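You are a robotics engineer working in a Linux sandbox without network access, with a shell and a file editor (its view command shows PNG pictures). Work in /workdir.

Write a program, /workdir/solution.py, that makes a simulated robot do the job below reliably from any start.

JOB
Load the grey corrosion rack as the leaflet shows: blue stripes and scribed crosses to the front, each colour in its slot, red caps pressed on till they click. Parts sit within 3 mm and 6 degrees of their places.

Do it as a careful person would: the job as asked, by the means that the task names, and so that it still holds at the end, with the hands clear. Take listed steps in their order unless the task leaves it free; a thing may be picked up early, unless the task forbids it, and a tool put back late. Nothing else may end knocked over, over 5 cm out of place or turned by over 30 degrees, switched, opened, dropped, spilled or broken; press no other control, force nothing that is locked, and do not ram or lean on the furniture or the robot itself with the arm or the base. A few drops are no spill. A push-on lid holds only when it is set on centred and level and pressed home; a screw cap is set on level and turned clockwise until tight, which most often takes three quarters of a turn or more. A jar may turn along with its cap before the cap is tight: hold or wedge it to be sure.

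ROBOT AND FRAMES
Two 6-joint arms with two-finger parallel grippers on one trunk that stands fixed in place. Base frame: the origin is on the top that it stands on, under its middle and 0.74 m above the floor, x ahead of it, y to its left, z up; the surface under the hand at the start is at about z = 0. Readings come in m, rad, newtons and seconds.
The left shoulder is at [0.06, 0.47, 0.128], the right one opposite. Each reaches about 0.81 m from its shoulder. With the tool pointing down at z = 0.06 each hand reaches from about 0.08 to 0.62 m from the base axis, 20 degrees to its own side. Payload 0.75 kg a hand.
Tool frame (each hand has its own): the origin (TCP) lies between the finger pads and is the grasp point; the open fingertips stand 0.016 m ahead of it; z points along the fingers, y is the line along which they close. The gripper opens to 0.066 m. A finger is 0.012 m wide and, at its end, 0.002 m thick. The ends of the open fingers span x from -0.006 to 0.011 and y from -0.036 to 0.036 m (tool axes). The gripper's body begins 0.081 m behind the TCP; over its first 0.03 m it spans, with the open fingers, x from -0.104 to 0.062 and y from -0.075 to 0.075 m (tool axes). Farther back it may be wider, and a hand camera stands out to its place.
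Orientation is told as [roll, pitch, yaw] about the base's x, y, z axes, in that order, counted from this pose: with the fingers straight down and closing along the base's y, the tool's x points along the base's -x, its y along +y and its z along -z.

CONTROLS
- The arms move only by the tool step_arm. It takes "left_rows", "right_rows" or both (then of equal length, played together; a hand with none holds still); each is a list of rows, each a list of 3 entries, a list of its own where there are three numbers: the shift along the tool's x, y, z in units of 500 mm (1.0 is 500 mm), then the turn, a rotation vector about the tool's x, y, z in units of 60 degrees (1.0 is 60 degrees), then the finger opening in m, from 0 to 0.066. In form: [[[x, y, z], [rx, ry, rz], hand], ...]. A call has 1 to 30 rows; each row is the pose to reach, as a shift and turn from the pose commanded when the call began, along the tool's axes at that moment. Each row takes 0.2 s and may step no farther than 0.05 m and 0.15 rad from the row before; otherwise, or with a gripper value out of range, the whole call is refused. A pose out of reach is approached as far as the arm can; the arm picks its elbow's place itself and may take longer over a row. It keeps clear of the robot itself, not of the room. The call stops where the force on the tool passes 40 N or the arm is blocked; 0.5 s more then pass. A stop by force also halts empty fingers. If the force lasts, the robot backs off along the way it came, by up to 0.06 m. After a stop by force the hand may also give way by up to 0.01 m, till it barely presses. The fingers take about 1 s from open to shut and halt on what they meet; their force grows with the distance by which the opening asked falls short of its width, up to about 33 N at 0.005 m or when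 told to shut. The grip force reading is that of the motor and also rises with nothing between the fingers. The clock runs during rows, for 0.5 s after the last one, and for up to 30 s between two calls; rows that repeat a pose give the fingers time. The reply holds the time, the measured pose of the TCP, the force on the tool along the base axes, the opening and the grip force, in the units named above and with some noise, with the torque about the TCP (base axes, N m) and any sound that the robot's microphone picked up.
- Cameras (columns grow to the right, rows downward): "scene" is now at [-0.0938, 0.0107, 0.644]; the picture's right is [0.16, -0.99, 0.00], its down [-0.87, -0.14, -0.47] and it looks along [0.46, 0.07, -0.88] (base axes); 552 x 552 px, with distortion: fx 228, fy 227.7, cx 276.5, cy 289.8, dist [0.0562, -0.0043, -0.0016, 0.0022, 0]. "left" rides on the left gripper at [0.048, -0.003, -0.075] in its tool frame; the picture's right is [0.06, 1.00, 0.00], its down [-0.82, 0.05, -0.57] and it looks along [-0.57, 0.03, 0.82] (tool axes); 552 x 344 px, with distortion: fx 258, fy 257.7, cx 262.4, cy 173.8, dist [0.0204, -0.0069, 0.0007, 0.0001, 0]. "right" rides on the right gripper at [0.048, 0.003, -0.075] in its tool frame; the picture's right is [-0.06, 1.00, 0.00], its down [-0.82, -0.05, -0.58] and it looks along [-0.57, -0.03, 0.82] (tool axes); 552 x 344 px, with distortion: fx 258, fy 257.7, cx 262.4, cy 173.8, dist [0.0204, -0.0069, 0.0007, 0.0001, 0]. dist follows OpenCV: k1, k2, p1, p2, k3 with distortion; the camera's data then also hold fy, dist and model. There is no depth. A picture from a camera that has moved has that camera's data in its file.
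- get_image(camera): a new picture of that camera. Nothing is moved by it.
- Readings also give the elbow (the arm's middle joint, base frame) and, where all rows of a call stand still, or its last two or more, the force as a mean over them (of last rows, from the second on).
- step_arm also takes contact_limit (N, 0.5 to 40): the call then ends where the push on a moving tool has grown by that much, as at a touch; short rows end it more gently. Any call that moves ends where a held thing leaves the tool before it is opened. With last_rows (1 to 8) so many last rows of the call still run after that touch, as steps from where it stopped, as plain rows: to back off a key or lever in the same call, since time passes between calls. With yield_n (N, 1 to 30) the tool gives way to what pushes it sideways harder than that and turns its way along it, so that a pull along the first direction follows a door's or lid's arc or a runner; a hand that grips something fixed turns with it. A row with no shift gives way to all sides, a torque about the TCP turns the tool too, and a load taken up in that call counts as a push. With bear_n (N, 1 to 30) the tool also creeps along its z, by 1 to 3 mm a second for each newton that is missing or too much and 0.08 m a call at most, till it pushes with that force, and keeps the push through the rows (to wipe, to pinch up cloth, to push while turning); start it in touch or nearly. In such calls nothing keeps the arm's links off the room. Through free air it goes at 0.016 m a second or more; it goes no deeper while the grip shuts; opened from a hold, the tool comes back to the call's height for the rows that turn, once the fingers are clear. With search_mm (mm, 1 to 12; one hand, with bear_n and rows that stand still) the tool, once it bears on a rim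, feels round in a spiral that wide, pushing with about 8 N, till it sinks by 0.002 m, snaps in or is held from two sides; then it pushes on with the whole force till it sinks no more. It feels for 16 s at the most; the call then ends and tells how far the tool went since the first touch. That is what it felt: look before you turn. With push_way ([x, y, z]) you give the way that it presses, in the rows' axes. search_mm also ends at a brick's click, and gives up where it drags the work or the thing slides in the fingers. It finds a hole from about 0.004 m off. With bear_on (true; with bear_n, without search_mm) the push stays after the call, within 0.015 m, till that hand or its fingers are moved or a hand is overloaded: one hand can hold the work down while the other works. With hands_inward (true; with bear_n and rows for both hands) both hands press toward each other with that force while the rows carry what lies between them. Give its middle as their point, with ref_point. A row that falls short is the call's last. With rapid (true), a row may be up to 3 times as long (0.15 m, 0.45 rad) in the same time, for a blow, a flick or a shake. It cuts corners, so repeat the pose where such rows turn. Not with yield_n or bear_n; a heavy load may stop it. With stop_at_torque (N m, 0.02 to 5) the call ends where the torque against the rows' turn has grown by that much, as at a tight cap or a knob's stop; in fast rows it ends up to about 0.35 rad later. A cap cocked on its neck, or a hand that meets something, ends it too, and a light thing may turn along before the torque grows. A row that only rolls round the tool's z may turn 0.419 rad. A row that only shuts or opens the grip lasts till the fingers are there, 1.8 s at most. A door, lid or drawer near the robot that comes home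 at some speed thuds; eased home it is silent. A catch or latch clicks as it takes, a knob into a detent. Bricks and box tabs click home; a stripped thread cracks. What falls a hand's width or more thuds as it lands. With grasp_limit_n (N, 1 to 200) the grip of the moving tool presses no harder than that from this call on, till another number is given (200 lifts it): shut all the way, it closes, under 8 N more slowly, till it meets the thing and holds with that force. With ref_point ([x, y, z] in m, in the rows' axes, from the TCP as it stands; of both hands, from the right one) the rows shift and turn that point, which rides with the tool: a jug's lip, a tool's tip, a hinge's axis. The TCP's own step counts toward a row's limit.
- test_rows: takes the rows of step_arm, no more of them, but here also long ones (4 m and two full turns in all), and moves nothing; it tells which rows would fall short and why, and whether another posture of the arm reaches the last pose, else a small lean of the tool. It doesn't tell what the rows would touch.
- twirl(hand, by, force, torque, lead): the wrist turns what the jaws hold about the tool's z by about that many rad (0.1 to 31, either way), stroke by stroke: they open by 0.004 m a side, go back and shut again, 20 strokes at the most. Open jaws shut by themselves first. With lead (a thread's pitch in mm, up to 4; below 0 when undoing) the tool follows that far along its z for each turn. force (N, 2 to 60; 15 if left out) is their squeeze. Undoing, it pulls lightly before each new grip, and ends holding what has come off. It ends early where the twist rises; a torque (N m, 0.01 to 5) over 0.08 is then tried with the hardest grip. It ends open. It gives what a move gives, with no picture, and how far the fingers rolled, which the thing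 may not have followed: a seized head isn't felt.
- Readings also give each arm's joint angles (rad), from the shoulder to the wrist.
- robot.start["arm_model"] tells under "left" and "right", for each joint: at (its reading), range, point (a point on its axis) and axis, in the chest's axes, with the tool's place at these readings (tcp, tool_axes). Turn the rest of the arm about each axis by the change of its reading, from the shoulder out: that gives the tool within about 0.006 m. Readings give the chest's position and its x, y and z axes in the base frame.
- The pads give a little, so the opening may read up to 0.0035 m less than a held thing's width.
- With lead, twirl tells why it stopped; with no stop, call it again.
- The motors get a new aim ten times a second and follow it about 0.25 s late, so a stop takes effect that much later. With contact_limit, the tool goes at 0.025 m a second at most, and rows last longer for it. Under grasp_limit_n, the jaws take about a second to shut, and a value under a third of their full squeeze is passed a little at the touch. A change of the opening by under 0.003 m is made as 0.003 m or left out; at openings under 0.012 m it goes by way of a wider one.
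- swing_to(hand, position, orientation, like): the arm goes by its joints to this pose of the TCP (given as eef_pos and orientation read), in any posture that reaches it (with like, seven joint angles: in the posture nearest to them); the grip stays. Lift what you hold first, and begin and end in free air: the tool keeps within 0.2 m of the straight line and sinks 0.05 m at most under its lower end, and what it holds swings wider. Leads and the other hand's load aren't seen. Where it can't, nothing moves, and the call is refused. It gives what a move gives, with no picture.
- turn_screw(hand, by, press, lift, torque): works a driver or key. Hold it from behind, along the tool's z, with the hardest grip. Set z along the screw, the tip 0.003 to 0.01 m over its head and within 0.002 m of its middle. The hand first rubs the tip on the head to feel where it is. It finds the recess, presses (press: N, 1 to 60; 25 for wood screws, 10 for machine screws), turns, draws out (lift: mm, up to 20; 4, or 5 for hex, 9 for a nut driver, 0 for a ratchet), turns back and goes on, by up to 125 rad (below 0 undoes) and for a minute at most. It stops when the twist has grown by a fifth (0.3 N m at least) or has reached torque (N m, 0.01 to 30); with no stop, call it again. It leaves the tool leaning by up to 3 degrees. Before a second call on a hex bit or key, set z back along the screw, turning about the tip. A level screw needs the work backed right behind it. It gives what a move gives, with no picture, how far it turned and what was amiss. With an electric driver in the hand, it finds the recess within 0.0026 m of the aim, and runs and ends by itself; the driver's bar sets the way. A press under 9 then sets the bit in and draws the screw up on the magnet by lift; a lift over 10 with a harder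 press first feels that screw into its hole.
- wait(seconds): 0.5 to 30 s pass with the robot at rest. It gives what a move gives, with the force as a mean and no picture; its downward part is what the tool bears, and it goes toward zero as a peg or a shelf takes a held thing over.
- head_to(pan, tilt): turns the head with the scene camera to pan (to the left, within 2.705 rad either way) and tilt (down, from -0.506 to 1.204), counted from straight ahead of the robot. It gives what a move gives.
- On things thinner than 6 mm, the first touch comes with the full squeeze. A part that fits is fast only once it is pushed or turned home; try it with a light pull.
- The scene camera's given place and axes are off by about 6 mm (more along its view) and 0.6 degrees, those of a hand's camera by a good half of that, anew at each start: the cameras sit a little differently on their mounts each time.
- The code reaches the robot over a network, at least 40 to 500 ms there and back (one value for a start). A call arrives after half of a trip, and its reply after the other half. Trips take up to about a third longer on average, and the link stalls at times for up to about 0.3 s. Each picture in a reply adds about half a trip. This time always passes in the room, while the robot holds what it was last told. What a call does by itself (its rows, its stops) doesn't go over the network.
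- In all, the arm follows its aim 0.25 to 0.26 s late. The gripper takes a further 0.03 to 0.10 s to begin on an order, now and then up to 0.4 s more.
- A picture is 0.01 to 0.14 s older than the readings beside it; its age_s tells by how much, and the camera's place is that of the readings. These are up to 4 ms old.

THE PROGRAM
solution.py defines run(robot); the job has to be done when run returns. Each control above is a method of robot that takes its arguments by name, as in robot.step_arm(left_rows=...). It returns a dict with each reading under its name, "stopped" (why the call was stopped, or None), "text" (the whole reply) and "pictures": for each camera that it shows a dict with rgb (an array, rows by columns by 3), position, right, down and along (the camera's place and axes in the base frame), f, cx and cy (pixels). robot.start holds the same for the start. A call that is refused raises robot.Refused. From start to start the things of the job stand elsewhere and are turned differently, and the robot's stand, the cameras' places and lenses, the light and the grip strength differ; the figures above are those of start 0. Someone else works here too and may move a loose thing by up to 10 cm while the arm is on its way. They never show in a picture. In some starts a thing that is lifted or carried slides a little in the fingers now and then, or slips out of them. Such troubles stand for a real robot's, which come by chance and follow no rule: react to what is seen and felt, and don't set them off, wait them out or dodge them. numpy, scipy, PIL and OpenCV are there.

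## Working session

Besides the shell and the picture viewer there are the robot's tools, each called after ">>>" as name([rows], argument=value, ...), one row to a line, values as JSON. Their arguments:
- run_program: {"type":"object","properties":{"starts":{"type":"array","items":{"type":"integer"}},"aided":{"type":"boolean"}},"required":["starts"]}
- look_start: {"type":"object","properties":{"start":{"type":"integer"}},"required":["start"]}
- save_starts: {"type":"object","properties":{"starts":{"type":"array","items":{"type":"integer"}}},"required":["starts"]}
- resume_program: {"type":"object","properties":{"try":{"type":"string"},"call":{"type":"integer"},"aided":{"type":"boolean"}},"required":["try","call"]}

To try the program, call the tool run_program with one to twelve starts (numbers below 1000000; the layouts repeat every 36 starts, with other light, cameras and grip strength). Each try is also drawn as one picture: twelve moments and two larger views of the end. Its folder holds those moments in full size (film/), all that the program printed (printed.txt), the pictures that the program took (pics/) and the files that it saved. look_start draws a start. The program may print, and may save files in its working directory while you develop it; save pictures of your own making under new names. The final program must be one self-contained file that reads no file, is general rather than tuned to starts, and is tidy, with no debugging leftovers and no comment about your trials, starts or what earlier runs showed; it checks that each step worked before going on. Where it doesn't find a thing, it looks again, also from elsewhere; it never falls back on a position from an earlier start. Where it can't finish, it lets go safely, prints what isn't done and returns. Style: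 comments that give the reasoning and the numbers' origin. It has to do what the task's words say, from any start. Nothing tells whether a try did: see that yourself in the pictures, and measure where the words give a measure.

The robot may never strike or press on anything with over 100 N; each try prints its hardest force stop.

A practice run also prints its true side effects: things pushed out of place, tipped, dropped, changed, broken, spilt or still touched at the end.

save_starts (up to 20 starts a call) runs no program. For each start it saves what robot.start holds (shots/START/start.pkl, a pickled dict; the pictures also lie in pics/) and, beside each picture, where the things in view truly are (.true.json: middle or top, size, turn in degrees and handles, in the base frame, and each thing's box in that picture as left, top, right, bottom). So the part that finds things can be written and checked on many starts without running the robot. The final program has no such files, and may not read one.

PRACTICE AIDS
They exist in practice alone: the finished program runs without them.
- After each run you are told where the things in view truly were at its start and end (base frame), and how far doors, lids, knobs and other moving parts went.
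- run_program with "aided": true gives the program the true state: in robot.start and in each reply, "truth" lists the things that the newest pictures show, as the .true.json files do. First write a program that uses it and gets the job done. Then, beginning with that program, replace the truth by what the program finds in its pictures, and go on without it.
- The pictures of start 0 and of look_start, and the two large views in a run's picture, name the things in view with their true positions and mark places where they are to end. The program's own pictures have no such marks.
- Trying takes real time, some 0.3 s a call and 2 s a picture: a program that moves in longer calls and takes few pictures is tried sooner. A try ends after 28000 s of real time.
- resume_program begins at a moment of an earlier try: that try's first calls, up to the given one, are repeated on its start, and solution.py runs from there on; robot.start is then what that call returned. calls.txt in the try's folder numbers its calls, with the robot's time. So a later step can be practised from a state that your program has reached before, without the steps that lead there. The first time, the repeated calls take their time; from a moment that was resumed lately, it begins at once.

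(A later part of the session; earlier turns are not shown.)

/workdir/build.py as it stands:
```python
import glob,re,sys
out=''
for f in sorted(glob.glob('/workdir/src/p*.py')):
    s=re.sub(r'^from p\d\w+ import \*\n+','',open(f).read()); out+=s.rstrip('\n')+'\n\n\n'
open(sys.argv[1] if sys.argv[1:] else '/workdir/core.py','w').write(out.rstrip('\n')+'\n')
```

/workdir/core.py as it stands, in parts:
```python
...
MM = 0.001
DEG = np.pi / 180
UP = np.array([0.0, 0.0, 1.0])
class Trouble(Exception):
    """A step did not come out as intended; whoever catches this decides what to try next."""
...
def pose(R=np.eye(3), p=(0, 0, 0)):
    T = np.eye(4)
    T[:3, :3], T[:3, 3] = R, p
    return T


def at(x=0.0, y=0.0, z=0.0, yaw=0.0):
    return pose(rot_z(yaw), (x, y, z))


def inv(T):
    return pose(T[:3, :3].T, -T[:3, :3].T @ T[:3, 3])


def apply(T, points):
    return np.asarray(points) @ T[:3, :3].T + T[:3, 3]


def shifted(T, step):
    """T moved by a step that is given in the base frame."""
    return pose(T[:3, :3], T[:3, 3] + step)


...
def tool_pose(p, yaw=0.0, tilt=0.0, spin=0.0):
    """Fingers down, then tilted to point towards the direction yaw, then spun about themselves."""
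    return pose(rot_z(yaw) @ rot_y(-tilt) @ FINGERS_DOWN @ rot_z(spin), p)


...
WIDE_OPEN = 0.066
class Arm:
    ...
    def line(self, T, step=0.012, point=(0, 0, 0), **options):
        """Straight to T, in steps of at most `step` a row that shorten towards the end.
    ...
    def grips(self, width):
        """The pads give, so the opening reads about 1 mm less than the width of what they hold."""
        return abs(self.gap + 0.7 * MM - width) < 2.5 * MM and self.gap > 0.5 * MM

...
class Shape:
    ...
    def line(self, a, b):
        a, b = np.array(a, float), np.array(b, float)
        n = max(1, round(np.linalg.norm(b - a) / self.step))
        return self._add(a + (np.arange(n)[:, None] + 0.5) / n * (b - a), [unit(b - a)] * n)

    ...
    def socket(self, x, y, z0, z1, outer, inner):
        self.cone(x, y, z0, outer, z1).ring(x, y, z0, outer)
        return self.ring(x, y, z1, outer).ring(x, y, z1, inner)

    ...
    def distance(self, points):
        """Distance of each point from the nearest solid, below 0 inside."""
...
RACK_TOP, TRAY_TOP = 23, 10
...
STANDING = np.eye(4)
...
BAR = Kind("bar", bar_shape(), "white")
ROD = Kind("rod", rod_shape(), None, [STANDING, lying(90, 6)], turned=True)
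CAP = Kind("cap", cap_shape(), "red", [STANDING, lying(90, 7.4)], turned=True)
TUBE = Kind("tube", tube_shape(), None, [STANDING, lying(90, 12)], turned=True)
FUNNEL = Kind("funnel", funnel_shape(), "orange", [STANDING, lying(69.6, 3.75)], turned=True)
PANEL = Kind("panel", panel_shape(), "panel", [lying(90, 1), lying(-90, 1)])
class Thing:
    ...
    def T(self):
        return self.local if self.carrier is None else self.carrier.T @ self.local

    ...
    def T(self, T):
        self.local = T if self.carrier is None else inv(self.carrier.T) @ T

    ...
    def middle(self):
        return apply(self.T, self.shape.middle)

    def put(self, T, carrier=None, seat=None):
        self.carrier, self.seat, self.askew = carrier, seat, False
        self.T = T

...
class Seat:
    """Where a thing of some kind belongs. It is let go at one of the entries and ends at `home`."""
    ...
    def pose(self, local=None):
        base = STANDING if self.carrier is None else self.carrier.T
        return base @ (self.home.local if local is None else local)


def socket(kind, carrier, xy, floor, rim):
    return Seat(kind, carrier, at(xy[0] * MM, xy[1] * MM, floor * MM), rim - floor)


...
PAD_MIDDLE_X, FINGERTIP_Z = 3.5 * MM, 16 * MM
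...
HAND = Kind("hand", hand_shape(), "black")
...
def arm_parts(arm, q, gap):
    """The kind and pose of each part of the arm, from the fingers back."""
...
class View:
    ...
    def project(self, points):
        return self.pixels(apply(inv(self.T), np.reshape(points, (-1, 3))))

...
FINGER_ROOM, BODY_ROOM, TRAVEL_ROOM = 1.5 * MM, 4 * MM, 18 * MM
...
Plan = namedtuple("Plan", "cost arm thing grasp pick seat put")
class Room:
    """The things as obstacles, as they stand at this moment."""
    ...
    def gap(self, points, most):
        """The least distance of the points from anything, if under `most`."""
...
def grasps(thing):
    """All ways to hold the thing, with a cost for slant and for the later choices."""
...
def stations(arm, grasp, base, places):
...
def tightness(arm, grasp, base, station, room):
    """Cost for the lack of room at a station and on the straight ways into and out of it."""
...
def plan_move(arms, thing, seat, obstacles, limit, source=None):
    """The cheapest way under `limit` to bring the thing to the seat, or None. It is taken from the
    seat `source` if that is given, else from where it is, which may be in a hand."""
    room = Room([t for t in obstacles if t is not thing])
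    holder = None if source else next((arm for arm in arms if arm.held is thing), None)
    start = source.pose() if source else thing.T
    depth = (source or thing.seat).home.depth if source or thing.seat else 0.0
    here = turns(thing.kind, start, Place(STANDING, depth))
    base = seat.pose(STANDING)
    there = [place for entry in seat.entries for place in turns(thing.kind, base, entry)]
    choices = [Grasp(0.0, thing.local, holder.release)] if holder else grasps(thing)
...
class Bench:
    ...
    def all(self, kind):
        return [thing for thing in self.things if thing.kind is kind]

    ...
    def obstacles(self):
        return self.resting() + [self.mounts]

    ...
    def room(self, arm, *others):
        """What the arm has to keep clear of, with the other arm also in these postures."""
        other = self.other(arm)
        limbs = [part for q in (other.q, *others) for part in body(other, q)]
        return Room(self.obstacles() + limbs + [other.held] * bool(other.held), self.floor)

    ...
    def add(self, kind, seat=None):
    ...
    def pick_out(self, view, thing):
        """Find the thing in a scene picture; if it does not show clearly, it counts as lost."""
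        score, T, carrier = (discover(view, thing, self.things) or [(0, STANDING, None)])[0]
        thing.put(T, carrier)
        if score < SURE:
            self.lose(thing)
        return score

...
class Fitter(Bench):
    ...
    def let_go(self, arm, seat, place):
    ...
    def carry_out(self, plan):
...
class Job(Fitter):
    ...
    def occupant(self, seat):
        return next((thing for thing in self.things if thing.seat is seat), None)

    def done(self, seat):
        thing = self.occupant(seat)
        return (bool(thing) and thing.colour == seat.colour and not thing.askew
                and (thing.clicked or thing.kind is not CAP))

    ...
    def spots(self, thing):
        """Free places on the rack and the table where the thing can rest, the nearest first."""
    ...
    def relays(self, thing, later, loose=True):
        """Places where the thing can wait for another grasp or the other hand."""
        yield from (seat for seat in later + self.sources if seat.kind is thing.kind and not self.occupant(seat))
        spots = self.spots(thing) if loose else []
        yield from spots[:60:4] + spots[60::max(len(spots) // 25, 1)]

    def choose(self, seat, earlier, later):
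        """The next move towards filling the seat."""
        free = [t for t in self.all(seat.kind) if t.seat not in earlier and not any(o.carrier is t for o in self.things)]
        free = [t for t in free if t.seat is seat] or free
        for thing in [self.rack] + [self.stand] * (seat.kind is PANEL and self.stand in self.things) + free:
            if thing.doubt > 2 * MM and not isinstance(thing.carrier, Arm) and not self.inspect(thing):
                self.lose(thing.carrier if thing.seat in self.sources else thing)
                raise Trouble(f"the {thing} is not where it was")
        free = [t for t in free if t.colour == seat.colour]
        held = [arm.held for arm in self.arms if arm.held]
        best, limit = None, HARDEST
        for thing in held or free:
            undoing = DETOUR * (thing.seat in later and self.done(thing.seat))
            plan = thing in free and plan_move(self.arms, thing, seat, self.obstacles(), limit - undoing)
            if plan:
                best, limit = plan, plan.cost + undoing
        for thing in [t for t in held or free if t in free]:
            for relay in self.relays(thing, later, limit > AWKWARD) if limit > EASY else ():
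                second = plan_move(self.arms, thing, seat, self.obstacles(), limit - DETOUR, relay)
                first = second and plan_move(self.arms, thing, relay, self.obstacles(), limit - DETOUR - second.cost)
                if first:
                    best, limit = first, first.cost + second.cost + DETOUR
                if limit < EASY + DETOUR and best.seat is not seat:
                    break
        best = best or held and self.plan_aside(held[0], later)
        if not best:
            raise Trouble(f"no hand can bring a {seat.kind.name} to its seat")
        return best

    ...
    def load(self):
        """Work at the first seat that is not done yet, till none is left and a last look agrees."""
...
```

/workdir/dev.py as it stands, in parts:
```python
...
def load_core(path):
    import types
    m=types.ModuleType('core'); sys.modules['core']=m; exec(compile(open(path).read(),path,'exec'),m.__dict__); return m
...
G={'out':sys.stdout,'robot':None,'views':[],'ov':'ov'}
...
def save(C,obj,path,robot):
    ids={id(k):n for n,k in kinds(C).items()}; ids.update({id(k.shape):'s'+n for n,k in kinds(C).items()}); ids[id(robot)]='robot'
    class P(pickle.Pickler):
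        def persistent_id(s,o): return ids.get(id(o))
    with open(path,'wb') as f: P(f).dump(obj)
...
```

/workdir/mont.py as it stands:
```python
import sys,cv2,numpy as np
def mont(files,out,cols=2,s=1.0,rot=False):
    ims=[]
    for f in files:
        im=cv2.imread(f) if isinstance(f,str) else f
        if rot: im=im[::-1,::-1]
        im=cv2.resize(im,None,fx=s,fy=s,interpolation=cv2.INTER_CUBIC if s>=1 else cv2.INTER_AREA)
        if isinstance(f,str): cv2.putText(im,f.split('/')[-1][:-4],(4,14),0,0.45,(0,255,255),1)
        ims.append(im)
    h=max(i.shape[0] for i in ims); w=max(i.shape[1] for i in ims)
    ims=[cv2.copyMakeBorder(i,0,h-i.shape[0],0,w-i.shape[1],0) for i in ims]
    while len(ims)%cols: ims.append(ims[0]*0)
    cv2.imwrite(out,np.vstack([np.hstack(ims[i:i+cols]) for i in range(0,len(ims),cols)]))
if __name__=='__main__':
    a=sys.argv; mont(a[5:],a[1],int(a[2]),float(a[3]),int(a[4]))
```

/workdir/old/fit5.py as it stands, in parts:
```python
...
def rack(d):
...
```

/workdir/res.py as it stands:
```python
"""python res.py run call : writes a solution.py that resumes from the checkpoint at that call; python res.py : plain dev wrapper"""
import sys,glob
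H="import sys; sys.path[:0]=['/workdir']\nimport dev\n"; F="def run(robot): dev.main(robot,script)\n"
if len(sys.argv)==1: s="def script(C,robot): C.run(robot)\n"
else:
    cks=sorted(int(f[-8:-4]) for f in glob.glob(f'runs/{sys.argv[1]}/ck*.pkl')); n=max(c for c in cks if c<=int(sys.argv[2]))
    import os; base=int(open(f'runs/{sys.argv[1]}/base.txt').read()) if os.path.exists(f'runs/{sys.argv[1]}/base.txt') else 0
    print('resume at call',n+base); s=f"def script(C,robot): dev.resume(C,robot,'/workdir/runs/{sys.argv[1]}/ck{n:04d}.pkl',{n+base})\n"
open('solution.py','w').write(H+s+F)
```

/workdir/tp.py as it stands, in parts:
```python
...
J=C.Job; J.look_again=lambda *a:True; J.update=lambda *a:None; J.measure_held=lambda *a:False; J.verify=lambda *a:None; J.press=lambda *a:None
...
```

```bash
cd /workdir && python - <<'E'
from dev import *
C=load_core('core.py')
for k,dy in ((11,.115),(32,-.15),(35,-.07)):
    j=load(C,f'v/lay/{k}.pkl','R'); L=j.all(C.LEAFLET)[0]; L.T=C.shifted(L.T,(0.01,dy,0)); save(C,j,f'v/lay/{k}.pkl',j.robot)
E
python pa.py <<'E'
@@ 6
# How a kind is held: its width, the squeeze (N), its mass (kg), the points of it that may lie
...
Station = namedtuple
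====
HARDEST = 18.0          # a comfortable plan costs 0 to 4; one dearer than this is not tried

# A way to hold a kind: its width there, the squeeze (N), the points of it that may lie between the
# pads (y, z), how far beyond the TCP, the room on each side of it for the open fingers, the hand's
# slant against its axis, the headings of that slant and the hand's spins (degrees), and a cost.
# Earlier choices are preferred.
Grip = namedtuple("Grip", "width force points depths plays slants headings spins cost",
                  defaults=[range(0, 91, 15), [0], [0, 180], 0.0])
GRIPS = {
    ROD: [Grip(12, 25, [(0, 64), (0, 52)], [4, 12], [9, 4])],
    CAP: [Grip(15, 16, [(0, 11)], [7, 10, 13], [7, 3.5]),
          Grip(20, 12, [(0, 10)], [11, 13], [6, 3], [90], spins=[90, -90], cost=4)],       # by its ends
    TUBE: [Grip(24, 20, [(0, 80), (0, 60)], [4, 8], [9, 4])],
    FUNNEL: [Grip(54, 12, [(0, 67)], [2, 9], [6], range(0, 76, 15)),
             Grip(8, 15, [(0, 23)], [9, 12], [8, 4], [75, 90, 105], cost=4)],              # by its spout
    BAR: [Grip(31, 33, [(0, 13), (30, 13), (-30, 13)], [6, 10], [9, 4], [0, 10, 20, 30, 40, 48], [90, -90])],
    PANEL: [Grip(2, 33, [(0, 62), (12, 62), (-12, 62)], [4, 10], [13, 7], range(0, 51, 10), [90, -90]),
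            Grip(50, 25, [(0, 62), (0, 52)], [12], [7, 4], [90, 75, 60], [0, 180], cost=5)],   # by its edges
}
# Masses (kg), from how far the arm sinks under them; the other parts are too light to matter.
MASS = {ROD: 0.03, TUBE: 0.02, BAR: 0.17, PANEL: 0.02}

Grasp = namedtuple("Grasp", "cost local opening grip")      # local: the thing in the tool frame
@@ 6
    grip, found = GRIPS[thing.kind], []
...
def turns(kind, base, place):
====
    found = []
    for grip in GRIPS[thing.kind]:
        numbered = map(enumerate, (grip.points, grip.depths, grip.plays))
        for ((a, (y, z)), (b, depth), (c, play)), slant, spin in product(product(*numbered), grip.slants, grip.spins):
            cost = grip.cost + ((slant - grip.slants[0]) / 40) ** 2 + 0.4 * (spin * slant > 0)
            for way in grip.headings[:1 + (slant > 0)]:
                tool = tool_pose((0, y * MM, z * MM), way * DEG, slant * DEG, spin * DEG)
                local = at(PAD_MIDDLE_X, 0, depth * MM) @ inv(tool)
                if thing.shape.distance(apply(inv(local), HAND.skin)).min() > BODY_ROOM:
                    found.append(Grasp(cost + 1.5 * (a > 0) + 0.4 * b + c, local, (grip.width + 2 * play) * MM, grip))
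    return sorted(found, key=lambda grasp: grasp.cost)


@@ 6
def best_station(arm, grasp, base, options, room, limit):
...

====
class Moves:
    """Plans for moving one thing. What is found out for a grasp at one seat serves for all plans."""

    def __init__(self, arms, thing, obstacles):
        self.thing, self.room = thing, Room([t for t in obstacles if t is not thing])
        self.here = Seat(thing.kind, thing, STANDING, thing.seat.home.depth / MM if thing.seat else 0)
        self.choices = list(product(grasps(thing), arms))
        self.in_hand = [(arm.grasp._replace(cost=0.0, local=thing.local), arm) for arm in arms if arm.held is thing]
        self.reached, self.best = {}, {}

    def reach(self, grasp, arm, seat, taking):
        """The postures for taking the thing from the seat or putting it there, room apart."""
        key = id(grasp), arm, seat, taking
        if key not in self.reached:
            base = seat.pose(STANDING)
            places = [p for place in ([seat.home] if taking else seat.entries) for p in turns(seat.kind, base, place)]
            self.reached[key] = stations(arm, grasp, base, places)
        return self.reached[key]

    def station(self, grasp, arm, seat, taking):
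        """The cheapest of these postures with the room counted in, or None."""
        key = id(grasp), arm, seat, taking
        if key not in self.best:
            best = Station(HARDEST, None, None)
            for station in self.reach(grasp, arm, seat, taking):
                if station.cost < best.cost:
                    cost = station.cost + tightness(arm, grasp, seat.pose(STANDING), station, self.room)
                    best = station._replace(cost=cost) if cost < best.cost else best
            self.best[key] = best if best.place else None
        return self.best[key]

    def can_take(self):
        return bool(self.in_hand) or any(self.station(*choice, self.here, True) for choice in self.choices)

    def plan(self, seat, limit, source=None):
        """The cheapest way under `limit` to bring the thing to the seat, or None. It is taken from
        the seat `source` if that is given, else from where it is, which may be in a hand."""
        held, best = self.in_hand and not source, None
        ends = [(seat, False)] if held else [(seat, False), (source, True)] if source else [(self.here, True), (seat, False)]
        for grasp, arm in self.in_hand if held else self.choices:
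            cost = grasp.cost + 2.0 * sum(a is arm and s is seat and np.allclose(local, grasp.local, atol=0.05)
                                          for a, local, s in self.thing.failures)
            if cost >= limit or not all(self.reach(grasp, arm, *end) for end in ends):
                continue
            if cost + sum(self.reach(grasp, arm, *end)[0].cost for end in ends) < limit and all(
                    self.station(grasp, arm, *end) for end in ends):
                chosen = {end[1]: self.station(grasp, arm, *end) for end in ends}
                cost += sum(station.cost for station in chosen.values())
                if cost < limit:
                    best, limit = Plan(cost, arm, self.thing, grasp, chosen.get(True), seat, chosen[False]), cost
        return best
@@ 2
        self.held, self.load, self.release, self.clicked = None, 0.0, WIDE_OPEN, False
====
        self.held, self.grasp, self.load, self.clicked = None, None, 0.0, False
@@ 8
        grip = GRIPS[thing.kind]
        arm.fingers(0.0, grasp_limit_n=grip.force)
        if not arm.grips(grip.width * MM):
====
        if thing.kind is PANEL and not thing.seat:
            # A panel that lies flat is only 2 mm high, so the fingertips have to rest on the top.
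            arm.line(shifted(tool(), -UP * 6 * MM), 2 * MM)
        arm.fingers(0.0, grasp_limit_n=grasp.grip.force)
        if not arm.grips(grasp.grip.width * MM):
@@ 8
        arm.held, arm.load, arm.release = thing, grip.mass, grasp.opening
====
        arm.held, arm.grasp, arm.load = thing, grasp, MASS.get(thing.kind, 0.0)
@@ 8
        arm.fingers(arm.release)
====
        arm.fingers(arm.grasp.opening)
@@ 8
            thing.put(seat.pose(), seat.carrier, seat)
====
            thing.put(seat.pose(place.local if seat in self.sources else None), seat.carrier, seat)
@@ 8
        home, results = thing.seat.pose(), []
====
        home, results = thing.T, []
@@ 8
        released = inv(seat.pose()) @ thing.T
        self.let_go(arm, seat, place)
        thing.clicked = arm.clicked
====
        released = thing.T
        self.let_go(arm, seat, place)
        released, thing.clicked = inv(thing.T) @ released, arm.clicked
@@ 7
            self.add(PANEL, socket(PANEL, self.stand, xy, 13, 30))
====
            seat = self.add(PANEL, socket(PANEL, self.stand, xy, 13, 30)).seat
            seat.entries.append(seat.home._replace(local=seat.home.local @ at(yaw=np.pi)))
@@ 7
        scores = [self.pick_out(view, self.tray)]
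====
        self.sources += [socket(FUNNEL, self.tray, xy, TRAY_TOP, 35) for xy in TRAY_FUNNELS]
        self.pick_out(view, self.tray)
@@ 7
        scores.append(self.pick_out(view, self.stand))
...
    def survey(self, tilt):
====
        self.pick_out(view, self.stand)
        for kind in (BAR, BAR, FUNNEL, FUNNEL, CAP, CAP):
            self.pick_out(view, self.add(kind))

@@ 3
    for y in (48, -48):
        shape.socket(0, y, TRAY_TOP, 35, 10, 5.2)
====
    for x, y in TRAY_FUNNELS:
        shape.socket(x, y, TRAY_TOP, 35, 10, 5.2)
@@ 3
TRAY_RODS = [(-80, -25), (-80, -74.5)]
====
TRAY_FUNNELS = [(0, 48), (0, -48)]
TRAY_RODS = [(-80, -25), (-80, -74.5)]
@@ 9
# A comfortable plan costs 0 to 4. A dearer one is compared with going by way of another seat, an
# awkward one also with setting the part down in between; the second move counts as a detour.
EASY, AWKWARD, HARDEST, DETOUR = 5.0, 10.0, 18.0, 3.0
====
# A plan that is not easy is compared with going by way of another seat, an awkward one also with
# setting the part down in between; the second move counts as a detour.
EASY, AWKWARD, DETOUR = 5.0, 10.0, 3.0
@@ 9
        return [seat for _, seat in sorted(found, key=lambda entry: entry[0])]

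...
    def choose(self, seat, earlier, later):
====
        # Mixing the order a little gives a wide choice of places and turns among the first ones.
        costs = [cost for cost, _ in found] + np.random.default_rng(0).uniform(0, 0.25, len(found))
        return [found[k][1] for k in np.argsort(costs)[:200]]

    def relays(self, thing, later=(), loose=True):
        """Places where the thing can wait for another grasp or the other hand."""
        yield from (seat for seat in (*later, *self.sources) if seat.kind is thing.kind and not self.occupant(seat))
        yield from self.spots(thing) if loose else []

@@ 9
        best, limit = None, HARDEST
        for thing in held or free:
...
    # ---- doing ---
====
        options = [Moves(self.arms, thing, self.obstacles()) for thing in held or free if thing in free]
        best, limit = None, HARDEST
        for moves in options:
            undoing = DETOUR * (moves.thing.seat in later and self.done(moves.thing.seat))
            plan = moves.plan(seat, limit - undoing)
            if plan:
                best, limit = plan, plan.cost + undoing
        for moves in options if limit > EASY else ():
            patience = 30       # how many more places are tried once one has been found to work
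            for relay in self.relays(moves.thing, later, limit > AWKWARD) if moves.can_take() else ():
                first = moves.plan(relay, limit - DETOUR)
                second = first and moves.plan(seat, limit - DETOUR - first.cost, relay)
                if second:
                    best, limit = first, first.cost + second.cost + DETOUR
                patience -= bool(best)
                if limit < EASY + DETOUR and best.seat is not seat or not patience:
                    break
        best = best or (self.plan_aside(held[0], later) if held else self.plan_clearing(free))
        if not best:
            raise Trouble(f"no hand can bring a {seat.kind.name} to its seat")
        return best

    def plan_aside(self, thing, later=(), away_from=None):
        """A move that gets the thing out of the hand, or out of the way of another; or None."""
        moves, relays = Moves(self.arms, thing, self.obstacles()), list(self.relays(thing, later))
        if away_from:
            relays = [relay for relay in relays if relay.carrier is not self.rack
                      and np.linalg.norm(relay.pose()[:2, 3] - away_from.middle[:2]) > 0.11]
        plans = (moves.plan(relay, limit) for limit in (EASY, AWKWARD, HARDEST) for relay in relays)
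        return next(filter(None, plans), None) if moves.can_take() else None

    def plan_clearing(self, things):
        """A move that takes away a part which keeps the hands from one of these things; or None."""
        loose = [t for t in self.things if t.kind in GRIPS and (not t.seat or t.seat in self.sources)]
        for thing in things:
            for other in sorted(loose, key=lambda t: np.linalg.norm(t.middle - thing.middle)):
                if other is not thing and np.linalg.norm(other.middle - thing.middle) < other.shape.radius + 0.12:
                    rest = [t for t in self.obstacles() if t is not other]
                    plan = Moves(self.arms, thing, rest).can_take() and self.plan_aside(other, away_from=thing)
                    if plan:
                        return plan
        return None

@@ 9
        try:
            self.carry_out(plan)
====
        if not plan:
            raise Trouble(f"the {thing} cannot be moved out of the way")
        try:
            self.carry_out(plan)
@@ 9
                if not arm.grips(GRIPS[thing.kind].width * MM):
====
                if not arm.grips(arm.grasp.grip.width * MM):
@@ tp.py
def fingers(arm,o,**k): arm.gap=o if o else (C.GRIPS[G['k']].width-.7)*1e-3
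====
def fingers(arm,o,**k): arm.gap=o if o else (G['k'].width-.7)*1e-3
@@ tp.py
    G['k']=p.thing.kind;
====
    G['k']=p.grasp.grip;
@@ tp.py
C.ATTEMPTS=4; C.print=lambda s:G['log'].append(f'[{s}]')
====
C.ATTEMPTS=5; C.print=lambda s:G['log'].append(f'[{s[17:]}]'); J.review=lambda j:None
@@ tp.py
    for p,c in zip(j.all(C.PANEL)
====
    j.sources+=[C.socket(C.FUNNEL,j.tray,xy,C.TRAY_TOP,35) for xy in C.TRAY_FUNNELS]
    for s in j.sources:
        if s.kind is C.PANEL: s.entries.append(s.home._replace(local=s.home.local@C.at(yaw=np.pi)))
    for p,c in zip(j.all(C.PANEL)
E
cat > tpa.sh <<'E'
#!/bin/bash
cp core.py v/core_tp.py; for k in "$@"; do echo $k; done | CORE=v/core_tp.py xargs -P2 -I{} sh -c 'timeout 280 python tp.py {} || echo {} TIMEOUT' 2>&1
E
chmod +x tpa.sh; ./tpa.sh 9 11 22 23 31 32 0 26
```

```text
11 rR0 rR0 cR7 [no hand can bring a cap to its seat.] tR1 tR0 fR1 fR0 bL2 bR2 bL2 pL1 pR2 pL3 pL3 pL2 pL4 pR1 pL1 pL1 cpu 25
9 rR0 rR0 cR10 cR7* cR6 tR1 tR0 fR1 fR0 bL2 bR3 bL4 pL6 pL3 pL3 pL2 pL4 pL2 pL1 pL1 cpu 56
22 rR0 rR0 cR7 cR7* cR6 tR1 tR0 fR1 fR0 bL2 bR3 bL2 pL1 pR2 pL3 pR2 pL2 pR3 pL2 pL1 pL1 cpu 40
23 rR0 rR0 cR7 fR0^ cR7 tR1 tR0 fR1 fR0 bL1 bR3 bL2 pL4 pL2 pL2 pL2 pL2 pL0 pL0 pL1 cpu 22
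32 rR1 rR0 cR3 cR7 tR3 tR0 fR3 fR0 bL3 bL1 pL2 pL1 pL1 pL2 pL1 pL0 pL0 pL1 cpu 21
31 rR0 rR0 cR7 cR7 tR1 tR0 fR1 fR5* fR0 bL2* bR3 bL2* bR1 pL1 pR2 pL3 pR1 pL2 pR2 pL2 pL1 pL1 cpu 36
26 rR0 rR0 cR6 cR7 tR1 tR0 fR1 fR0 bL3* bR3 bL2 pL6 pL3 pR1 pL2 pR2 pL2 pL1 pL1 cpu 31
0 rR2 rR1 cR4 cR3 tL2 tR0 fL1 fR1 bL3 bL1 pL2 pL1 pL1 pL2 pL0 pL0 pL1 pL1 cpu 34
```

```bash
cd /workdir && python - <<'E'
from dev import *
from mont import mont
C=load_core('core.py'); j=load(C,'v/lay/11.pkl',None)
for t in j.things: t.doubt=.001
cap=j.all(C.CAP)[1]; print('in tray',C.apply(C.inv(j.tray.T),cap.middle)*1e3,'in rack',C.apply(C.inv(j.rack.T),cap.middle)*1e3, cap.T[:3,2])
arm=j.arms[1]; m=C.Moves(j.arms,cap,j.obstacles()); R=[]
for g,a in m.choices:
    for s in m.reach(g,a,m.here,True)[:1]:
        parts=C.arm_parts(a,s.q,g.opening)[:3]; R.append((min(m.room.gap(C.apply(T,k.skin),.01) for k,T in parts),g.cost,g.grip.width,g.opening))
print([np.round(np.array(r)*(1e3,1,1,1e3),1) for r in sorted(R,reverse=True)[:4]])
s=pickle.load(open('runs/008_start11/scene.pkl','rb')); v=C.View(s['pictures']['scene']); u=v.project(cap.middle)[0].astype(int)
cv2.imwrite('v/a.png',cv2.resize(s['pictures']['scene']['rgb'][u[1]-25:u[1]+25,u[0]-35:u[0]+45,::-1],None,fx=8,fy=8,interpolation=cv2.INTER_CUBIC))
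E
```

```text
in tray [-85.1 110.4   7.4] in rack [-112.1 -198.9    7.4] [-0.5 -0.8  0. ]
[array([-3.6,  6.9, 15. , 22. ]), array([-3.6,  7.3, 15. , 22. ]), array([-3.8,  5.7, 15. , 22. ]), array([-4. ,  4.4, 15. , 22. ])]
```

View /workdir/v/a.png

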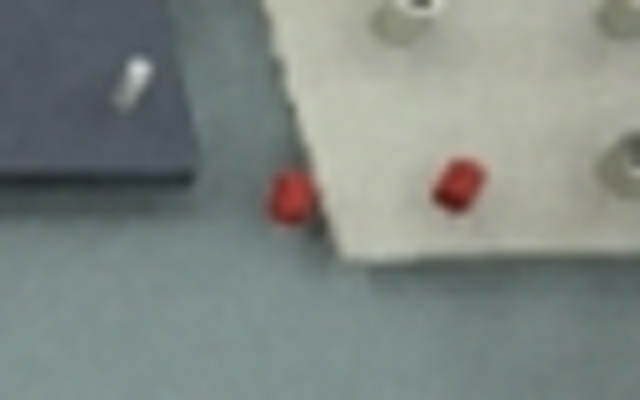

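```bash
cd /workdir && python res.py && cat solution.py
```

```text
import sys; sys.path[:0]=['/workdir']
import dev
def script(C,robot): C.run(robot)
def run(robot): dev.main(robot,script)
```

>>> run_program(starts=[4,5,6,7,8,9,10,11])

```text
start 4: the program ran to its end; ended at 118 s after 56 calls; force stops 0; side effects: none; picture: runs/019_start4/film.png
truly, at the start (base frame, m): slotted bar middle [0.403, 0.31, 0.011], turned -101.0 degrees; slotted bar middle [0.516, 0.22, 0.011], turned -75.0 degrees; scribed panel middle [0.311, 0.342, 0.051], turned -86.0 degrees; scribed panel middle [0.247, 0.337, 0.051], turned -86.0 degrees; scribed panel middle [0.319, 0.222, 0.051], turned -86.0 degrees; scribed panel middle [0.255, 0.217, 0.051], turned -86.0 degrees; scribed panel middle [0.324, 0.162, 0.051], turned -86.0 degrees; scribed panel middle [0.26, 0.157, 0.051], turned -86.0 degrees; scribed panel middle [0.315, 0.282, 0.051], turned -86.0 degrees; scribed panel middle [0.251, 0.277, 0.051], turned -86.0 degrees; rod sample middle [0.291, -0.453, 0.057], turned -91.0 degrees; measuring tube middle [0.453, -0.384, 0.06], turned -91.0 degrees; fog funnel middle [0.201, -0.359, 0.036], turned -46.0 degrees; rod sample middle [0.29, -0.503, 0.057], turned -91.0 degrees; measuring tube middle [0.451, -0.48, 0.06], turned -91.0 degrees; fog funnel middle [0.462, -0.309, 0.036], turned 90.0 degrees
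truly, at the end (base frame, m): slotted bar middle [0.403, 0.31, 0.011], turned -101.0 degrees; slotted bar middle [0.516, 0.22, 0.011], turned -75.0 degrees; scribed panel middle [0.311, 0.342, 0.051], turned -86.0 degrees; scribed panel middle [0.247, 0.337, 0.051], turned -86.0 degrees; scribed panel middle [0.319, 0.222, 0.051], turned -86.0 degrees; scribed panel middle [0.255, 0.217, 0.051], turned -86.0 degrees; scribed panel middle [0.324, 0.162, 0.051], turned -86.0 degrees; scribed panel middle [0.26, 0.157, 0.051], turned -86.0 degrees; scribed panel middle [0.315, 0.282, 0.051], turned -86.0 degrees; scribed panel middle [0.251, 0.277, 0.051], turned -86.0 degrees; rod sample middle [0.291, -0.453, 0.057], turned -91.0 degrees; measuring tube middle [0.453, -0.384, 0.06], turned -91.0 degrees; fog funnel middle [0.201, -0.359, 0.036], turned -46.0 degrees; rod sample middle [0.29, -0.503, 0.057], turned -91.0 degrees; measuring tube middle [0.451, -0.48, 0.06], turned -91.0 degrees; fog funnel middle [0.462, -0.309, 0.036], turned 90.0 degrees
ne 83, in g
    if post: post(r,time.process_time()-t,*a,**k)
             ~~~~^^^^^^^^^^^^^^^^^^^^^^^^^^^^^^^^
TypeError: instrument.<locals>.<lambda>() takes 3 positional arguments but 4 were given

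start 5: the program ran to its end; ended at 115 s after 56 calls; force stops 0; side effects: none; picture: runs/019_start5/film.png
truly, at the start (base frame, m): slotted bar middle [0.428, 0.42, 0.011], turned -91.0 degrees; slotted bar middle [0.535, 0.496, 0.011], turned 66.0 degrees; scribed panel middle [0.356, 0.496, 0.051], turned -102.0 degrees; scribed panel middle [0.293, 0.509, 0.051], turned -102.0 degrees; scribed panel middle [0.331, 0.378, 0.051], turned -102.0 degrees; scribed panel middle [0.269, 0.391, 0.051], turned -102.0 degrees; scribed panel middle [0.319, 0.32, 0.051], turned -102.0 degrees; scribed panel middle [0.257, 0.333, 0.051], turned -102.0 degrees; scribed panel middle [0.343, 0.437, 0.051], turned -102.0 degrees; scribed panel middle [0.281, 0.45, 0.051], turned -102.0 degrees; rod sample middle [0.219, -0.224, 0.057], turned -95.0 degrees; measuring tube middle [0.385, -0.166, 0.06], turned -95.0 degrees; fog funnel middle [0.311, -0.405, 0.036], turned 118.0 degrees; rod sample middle [0.214, -0.274, 0.057], turned -95.0 degrees; measuring tube middle [0.376, -0.262, 0.06], turned -95.0 degrees; fog funnel middle [0.554, -0.24, 0.036], turned -39.0 degrees
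truly, at the end (base frame, m): slotted bar middle [0.428, 0.42, 0.011], turned -91.0 degrees; slotted bar middle [0.535, 0.496, 0.011], turned 66.0 degrees; scribed panel middle [0.356, 0.496, 0.051], turned -102.0 degrees; scribed panel middle [0.293, 0.509, 0.051], turned -102.0 degrees; scribed panel middle [0.331, 0.378, 0.051], turned -102.0 degrees; scribed panel middle [0.269, 0.391, 0.051], turned -102.0 degrees; scribed panel middle [0.319, 0.32, 0.051], turned -102.0 degrees; scribed panel middle [0.257, 0.333, 0.051], turned -102.0 degrees; scribed panel middle [0.343, 0.437, 0.051], turned -102.0 degrees; scribed panel middle [0.281, 0.45, 0.051], turned -102.0 degrees; rod sample middle [0.219, -0.224, 0.057], turned -95.0 degrees; measuring tube middle [0.385, -0.166, 0.06], turned -95.0 degrees; fog funnel middle [0.311, -0.405, 0.036], turned 118.0 degrees; rod sample middle [0.214, -0.274, 0.057], turned -95.0 degrees; measuring tube middle [0.376, -0.262, 0.06], turned -95.0 degrees; fog funnel middle [0.554, -0.24, 0.036], turned -39.0 degrees
ne 83, in g
    if post: post(r,time.process_time()-t,*a,**k)
             ~~~~^^^^^^^^^^^^^^^^^^^^^^^^^^^^^^^^
TypeError: instrument.<locals>.<lambda>() takes 3 positional arguments but 4 were given

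start 6: the program ran to its end; ended at 125 s after 60 calls; force stops 0; side effects: none; picture: runs/019_start6/film.png
truly, at the start (base frame, m): slotted bar middle [0.423, 0.413, 0.011], turned 90.0 degrees; slotted bar middle [0.506, 0.349, 0.011], turned -94.0 degrees; scribed panel middle [0.262, 0.411, 0.051], turned -64.0 degrees; scribed panel middle [0.204, 0.383, 0.051], turned -64.0 degrees; scribed panel middle [0.314, 0.303, 0.051], turned -64.0 degrees; scribed panel middle [0.256, 0.275, 0.051], turned -64.0 degrees; scribed panel middle [0.34, 0.249, 0.051], turned -64.0 degrees; scribed panel middle [0.283, 0.221, 0.051], turned -64.0 degrees; scribed panel middle [0.288, 0.357, 0.051], turned -64.0 degrees; scribed panel middle [0.23, 0.329, 0.051], turned -64.0 degrees; rod sample middle [0.28, -0.34, 0.057], turned -90.0 degrees; measuring tube middle [0.44, -0.267, 0.06], turned -90.0 degrees; fog funnel middle [0.348, -0.498, 0.036], turned 52.0 degrees; rod sample middle [0.28, -0.39, 0.057], turned -90.0 degrees; measuring tube middle [0.44, -0.363, 0.06], turned -90.0 degrees; fog funnel middle [0.152, -0.235, 0.036], turned -15.0 degrees
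truly, at the end (base frame, m): slotted bar middle [0.423, 0.413, 0.011], turned 90.0 degrees; slotted bar middle [0.506, 0.349, 0.011], turned -94.0 degrees; scribed panel middle [0.262, 0.411, 0.051], turned -64.0 degrees; scribed panel middle [0.204, 0.383, 0.051], turned -64.0 degrees; scribed panel middle [0.314, 0.303, 0.051], turned -64.0 degrees; scribed panel middle [0.256, 0.275, 0.051], turned -64.0 degrees; scribed panel middle [0.34, 0.249, 0.051], turned -64.0 degrees; scribed panel middle [0.283, 0.221, 0.051], turned -64.0 degrees; scribed panel middle [0.288, 0.357, 0.051], turned -64.0 degrees; scribed panel middle [0.23, 0.329, 0.051], turned -64.0 degrees; rod sample middle [0.28, -0.34, 0.057], turned -90.0 degrees; measuring tube middle [0.44, -0.267, 0.06], turned -90.0 degrees; fog funnel middle [0.348, -0.498, 0.036], turned 52.0 degrees; rod sample middle [0.28, -0.39, 0.057], turned -90.0 degrees; measuring tube middle [0.44, -0.363, 0.06], turned -90.0 degrees; fog funnel middle [0.152, -0.235, 0.036], turned -15.0 degrees
ne 83, in g
    if post: post(r,time.process_time()-t,*a,**k)
             ~~~~^^^^^^^^^^^^^^^^^^^^^^^^^^^^^^^^
TypeError: instrument.<locals>.<lambda>() takes 3 positional arguments but 4 were given

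start 7: the program ran to its end; ended at 120 s after 56 calls; force stops 0; side effects: none; picture: runs/019_start7/film.png
truly, at the start (base frame, m): slotted bar middle [0.424, 0.267, 0.011], turned -85.0 degrees; slotted bar middle [0.687, 0.153, 0.011], turned 116.0 degrees; scribed panel middle [0.24, 0.333, 0.051], turned -61.0 degrees; scribed panel middle [0.184, 0.302, 0.051], turned -61.0 degrees; scribed panel middle [0.298, 0.228, 0.051], turned -61.0 degrees; scribed panel middle [0.242, 0.197, 0.051], turned -61.0 degrees; scribed panel middle [0.327, 0.176, 0.051], turned -61.0 degrees; scribed panel middle [0.271, 0.145, 0.051], turned -61.0 degrees; scribed panel middle [0.269, 0.281, 0.051], turned -61.0 degrees; scribed panel middle [0.213, 0.25, 0.051], turned -61.0 degrees; rod sample middle [0.314, -0.457, 0.057], turned -87.0 degrees; measuring tube middle [0.471, -0.377, 0.06], turned -87.0 degrees; fog funnel middle [0.124, -0.271, 0.036], turned 104.0 degrees; rod sample middle [0.317, -0.507, 0.057], turned -87.0 degrees; measuring tube middle [0.475, -0.473, 0.06], turned -87.0 degrees; fog funnel middle [0.407, -0.391, 0.046], turned -54.0 degrees
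truly, at the end (base frame, m): slotted bar middle [0.424, 0.267, 0.011], turned -85.0 degrees; slotted bar middle [0.687, 0.153, 0.011], turned 116.0 degrees; scribed panel middle [0.24, 0.333, 0.051], turned -61.0 degrees; scribed panel middle [0.184, 0.302, 0.051], turned -61.0 degrees; scribed panel middle [0.298, 0.228, 0.051], turned -61.0 degrees; scribed panel middle [0.242, 0.197, 0.051], turned -61.0 degrees; scribed panel middle [0.327, 0.176, 0.051], turned -61.0 degrees; scribed panel middle [0.271, 0.145, 0.051], turned -61.0 degrees; scribed panel middle [0.269, 0.281, 0.051], turned -61.0 degrees; scribed panel middle [0.213, 0.25, 0.051], turned -61.0 degrees; rod sample middle [0.314, -0.457, 0.057], turned -87.0 degrees; measuring tube middle [0.471, -0.377, 0.06], turned -87.0 degrees; fog funnel middle [0.124, -0.271, 0.036], turned 104.0 degrees; rod sample middle [0.317, -0.507, 0.057], turned -87.0 degrees; measuring tube middle [0.475, -0.473, 0.06], turned -87.0 degrees; fog funnel middle [0.407, -0.391, 0.046], turned -54.0 degrees
ne 83, in g
    if post: post(r,time.process_time()-t,*a,**k)
             ~~~~^^^^^^^^^^^^^^^^^^^^^^^^^^^^^^^^
TypeError: instrument.<locals>.<lambda>() takes 3 positional arguments but 4 were given

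start 8: the program ran to its end; ended at 111 s after 56 calls; force stops 0; side effects: none; picture: runs/019_start8/film.png
truly, at the start (base frame, m): slotted bar middle [0.41, 0.428, 0.011], turned -93.0 degrees; slotted bar middle [0.517, 0.342, 0.011], turned -94.0 degrees; scribed panel middle [0.341, 0.482, 0.051], turned -88.0 degrees; scribed panel middle [0.277, 0.48, 0.051], turned -88.0 degrees; scribed panel middle [0.346, 0.362, 0.051], turned -88.0 degrees; scribed panel middle [0.282, 0.36, 0.051], turned -88.0 degrees; scribed panel middle [0.348, 0.302, 0.051], turned -88.0 degrees; scribed panel middle [0.284, 0.3, 0.051], turned -88.0 degrees; scribed panel middle [0.343, 0.422, 0.051], turned -88.0 degrees; scribed panel middle [0.279, 0.42, 0.051], turned -88.0 degrees; rod sample middle [0.307, -0.27, 0.057], turned -92.0 degrees; measuring tube middle [0.47, -0.203, 0.06], turned -92.0 degrees; fog funnel middle [0.157, -0.316, 0.036], turned -169.0 degrees; measuring tube middle [0.466, -0.299, 0.06], turned -92.0 degrees; fog funnel middle [0.371, -0.343, 0.046], turned 0.0 degrees; masking cap middle [0.28, -0.094, 0.008], turned 106.0 degrees
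truly, at the end (base frame, m): slotted bar middle [0.41, 0.428, 0.011], turned -93.0 degrees; slotted bar middle [0.517, 0.342, 0.011], turned -94.0 degrees; scribed panel middle [0.341, 0.482, 0.051], turned -88.0 degrees; scribed panel middle [0.277, 0.48, 0.051], turned -88.0 degrees; scribed panel middle [0.346, 0.362, 0.051], turned -88.0 degrees; scribed panel middle [0.282, 0.36, 0.051], turned -88.0 degrees; scribed panel middle [0.348, 0.302, 0.051], turned -88.0 degrees; scribed panel middle [0.284, 0.3, 0.051], turned -88.0 degrees; scribed panel middle [0.343, 0.422, 0.051], turned -88.0 degrees; scribed panel middle [0.279, 0.42, 0.051], turned -88.0 degrees; rod sample middle [0.307, -0.27, 0.057], turned -92.0 degrees; measuring tube middle [0.47, -0.203, 0.06], turned -92.0 degrees; fog funnel middle [0.157, -0.316, 0.036], turned -169.0 degrees; rod sample middle [0.305, -0.32, 0.057], turned -92.0 degrees; measuring tube middle [0.466, -0.299, 0.06], turned -92.0 degrees; fog funnel middle [0.371, -0.343, 0.046], turned 0.0 degrees
ne 83, in g
    if post: post(r,time.process_time()-t,*a,**k)
             ~~~~^^^^^^^^^^^^^^^^^^^^^^^^^^^^^^^^
TypeError: instrument.<locals>.<lambda>() takes 3 positional arguments but 4 were given

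start 9: the program ran to its end; ended at 114 s after 56 calls; force stops 0; side effects: none; picture: runs/019_start9/film.png
truly, at the start (base frame, m): slotted bar middle [0.183, 0.256, 0.011], turned 70.0 degrees; slotted bar middle [0.467, 0.271, 0.011], turned 85.0 degrees; scribed panel middle [0.399, 0.352, 0.051], turned -98.0 degrees; scribed panel middle [0.335, 0.361, 0.051], turned -98.0 degrees; scribed panel middle [0.382, 0.233, 0.051], turned -98.0 degrees; scribed panel middle [0.319, 0.242, 0.051], turned -98.0 degrees; scribed panel middle [0.374, 0.174, 0.051], turned -98.0 degrees; scribed panel middle [0.311, 0.182, 0.051], turned -98.0 degrees; scribed panel middle [0.391, 0.293, 0.051], turned -98.0 degrees; scribed panel middle [0.327, 0.301, 0.051], turned -98.0 degrees; rod sample middle [0.242, -0.515, 0.057], turned -65.0 degrees; measuring tube middle [0.356, -0.381, 0.06], turned -65.0 degrees; fog funnel middle [0.159, -0.093, 0.036], turned -74.0 degrees; rod sample middle [0.263, -0.56, 0.057], turned -65.0 degrees; measuring tube middle [0.397, -0.468, 0.06], turned -65.0 degrees; fog funnel middle [0.537, -0.323, 0.036], turned 82.0 degrees
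truly, at the end (base frame, m): slotted bar middle [0.183, 0.256, 0.011], turned 70.0 degrees; slotted bar middle [0.467, 0.271, 0.011], turned 85.0 degrees; scribed panel middle [0.399, 0.352, 0.051], turned -98.0 degrees; scribed panel middle [0.335, 0.361, 0.051], turned -98.0 degrees; scribed panel middle [0.382, 0.233, 0.051], turned -98.0 degrees; scribed panel middle [0.319, 0.242, 0.051], turned -98.0 degrees; scribed panel middle [0.374, 0.174, 0.051], turned -98.0 degrees; scribed panel middle [0.311, 0.182, 0.051], turned -98.0 degrees; scribed panel middle [0.391, 0.293, 0.051], turned -98.0 degrees; scribed panel middle [0.327, 0.301, 0.051], turned -98.0 degrees; rod sample middle [0.242, -0.515, 0.057], turned -65.0 degrees; measuring tube middle [0.356, -0.381, 0.06], turned -65.0 degrees; fog funnel middle [0.159, -0.093, 0.036], turned -74.0 degrees; rod sample middle [0.263, -0.56, 0.057], turned -65.0 degrees; measuring tube middle [0.397, -0.468, 0.06], turned -65.0 degrees; fog funnel middle [0.537, -0.323, 0.036], turned 82.0 degrees
ne 83, in g
    if post: post(r,time.process_time()-t,*a,**k)
             ~~~~^^^^^^^^^^^^^^^^^^^^^^^^^^^^^^^^
TypeError: instrument.<locals>.<lambda>() takes 3 positional arguments but 4 were given

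start 10: the program ran to its end; ended at 108 s after 56 calls; force stops 0; side effects: none; picture: runs/019_start10/film.png
truly, at the start (base frame, m): slotted bar middle [0.416, 0.419, 0.011], turned -91.0 degrees; slotted bar middle [0.488, 0.468, 0.011], turned -98.0 degrees; scribed panel middle [0.325, 0.507, 0.051], turned -113.0 degrees; scribed panel middle [0.266, 0.532, 0.051], turned -113.0 degrees; scribed panel middle [0.278, 0.397, 0.051], turned -113.0 degrees; scribed panel middle [0.219, 0.422, 0.051], turned -113.0 degrees; scribed panel middle [0.254, 0.342, 0.051], turned -113.0 degrees; scribed panel middle [0.195, 0.367, 0.051], turned -113.0 degrees; scribed panel middle [0.301, 0.452, 0.051], turned -113.0 degrees; scribed panel middle [0.242, 0.477, 0.051], turned -113.0 degrees; rod sample middle [0.288, -0.231, 0.057], turned -88.0 degrees; measuring tube middle [0.444, -0.151, 0.06], turned -88.0 degrees; fog funnel middle [0.125, -0.283, 0.036], turned 87.0 degrees; rod sample middle [0.29, -0.281, 0.057], turned -88.0 degrees; measuring tube middle [0.449, -0.247, 0.06], turned -88.0 degrees; fog funnel middle [0.554, -0.236, 0.036], turned 58.0 degrees
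truly, at the end (base frame, m): slotted bar middle [0.416, 0.419, 0.011], turned -91.0 degrees; slotted bar middle [0.488, 0.468, 0.011], turned -98.0 degrees; scribed panel middle [0.325, 0.507, 0.051], turned -113.0 degrees; scribed panel middle [0.266, 0.532, 0.051], turned -113.0 degrees; scribed panel middle [0.278, 0.397, 0.051], turned -113.0 degrees; scribed panel middle [0.219, 0.422, 0.051], turned -113.0 degrees; scribed panel middle [0.254, 0.342, 0.051], turned -113.0 degrees; scribed panel middle [0.195, 0.367, 0.051], turned -113.0 degrees; scribed panel middle [0.301, 0.452, 0.051], turned -113.0 degrees; scribed panel middle [0.242, 0.477, 0.051], turned -113.0 degrees; rod sample middle [0.288, -0.231, 0.057], turned -88.0 degrees; measuring tube middle [0.444, -0.151, 0.06], turned -88.0 degrees; fog funnel middle [0.125, -0.283, 0.036], turned 87.0 degrees; rod sample middle [0.29, -0.281, 0.057], turned -88.0 degrees; measuring tube middle [0.449, -0.247, 0.06], turned -88.0 degrees; fog funnel middle [0.554, -0.236, 0.036], turned 58.0 degrees
ne 83, in g
    if post: post(r,time.process_time()-t,*a,**k)
             ~~~~^^^^^^^^^^^^^^^^^^^^^^^^^^^^^^^^
TypeError: instrument.<locals>.<lambda>() takes 3 positional arguments but 4 were given

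start 11: the program ran to its end; ended at 119 s after 59 calls; force stops 0; side effects: none; picture: runs/019_start11/film.png
truly, at the start (base frame, m): slotted bar middle [0.372, 0.256, 0.011], turned -88.0 degrees; slotted bar middle [0.485, 0.232, 0.011], turned -98.0 degrees; scribed panel middle [0.241, 0.28, 0.051], turned -110.0 degrees; scribed panel middle [0.181, 0.301, 0.051], turned -110.0 degrees; scribed panel middle [0.2, 0.167, 0.051], turned -110.0 degrees; scribed panel middle [0.14, 0.189, 0.051], turned -110.0 degrees; scribed panel middle [0.18, 0.11, 0.051], turned -110.0 degrees; scribed panel middle [0.12, 0.132, 0.051], turned -110.0 degrees; scribed panel middle [0.221, 0.223, 0.051], turned -110.0 degrees; scribed panel middle [0.161, 0.245, 0.051], turned -110.0 degrees; rod sample middle [0.259, -0.435, 0.057], turned -89.0 degrees; measuring tube middle [0.418, -0.358, 0.06], turned -89.0 degrees; fog funnel middle [0.448, -0.568, 0.036], turned -96.0 degrees; rod sample middle [0.261, -0.485, 0.057], turned -89.0 degrees; measuring tube middle [0.42, -0.454, 0.06], turned -89.0 degrees; fog funnel middle [0.633, -0.297, 0.036], turned 114.0 degrees
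truly, at the end (base frame, m): slotted bar middle [0.372, 0.256, 0.011], turned -88.0 degrees; slotted bar middle [0.485, 0.232, 0.011], turned -98.0 degrees; scribed panel middle [0.241, 0.28, 0.051], turned -110.0 degrees; scribed panel middle [0.181, 0.301, 0.051], turned -110.0 degrees; scribed panel middle [0.2, 0.167, 0.051], turned -110.0 degrees; scribed panel middle [0.14, 0.189, 0.051], turned -110.0 degrees; scribed panel middle [0.18, 0.11, 0.051], turned -110.0 degrees; scribed panel middle [0.12, 0.132, 0.051], turned -110.0 degrees; scribed panel middle [0.221, 0.223, 0.051], turned -110.0 degrees; scribed panel middle [0.161, 0.245, 0.051], turned -110.0 degrees; rod sample middle [0.259, -0.435, 0.057], turned -89.0 degrees; measuring tube middle [0.418, -0.358, 0.06], turned -89.0 degrees; fog funnel middle [0.448, -0.568, 0.036], turned -96.0 degrees; rod sample middle [0.261, -0.485, 0.057], turned -89.0 degrees; measuring tube middle [0.42, -0.454, 0.06], turned -89.0 degrees; fog funnel middle [0.633, -0.297, 0.036], turned 114.0 degrees
ne 83, in g
    if post: post(r,time.process_time()-t,*a,**k)
             ~~~~^^^^^^^^^^^^^^^^^^^^^^^^^^^^^^^^
TypeError: instrument.<locals>.<lambda>() takes 3 positional arguments but 4 were given
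```

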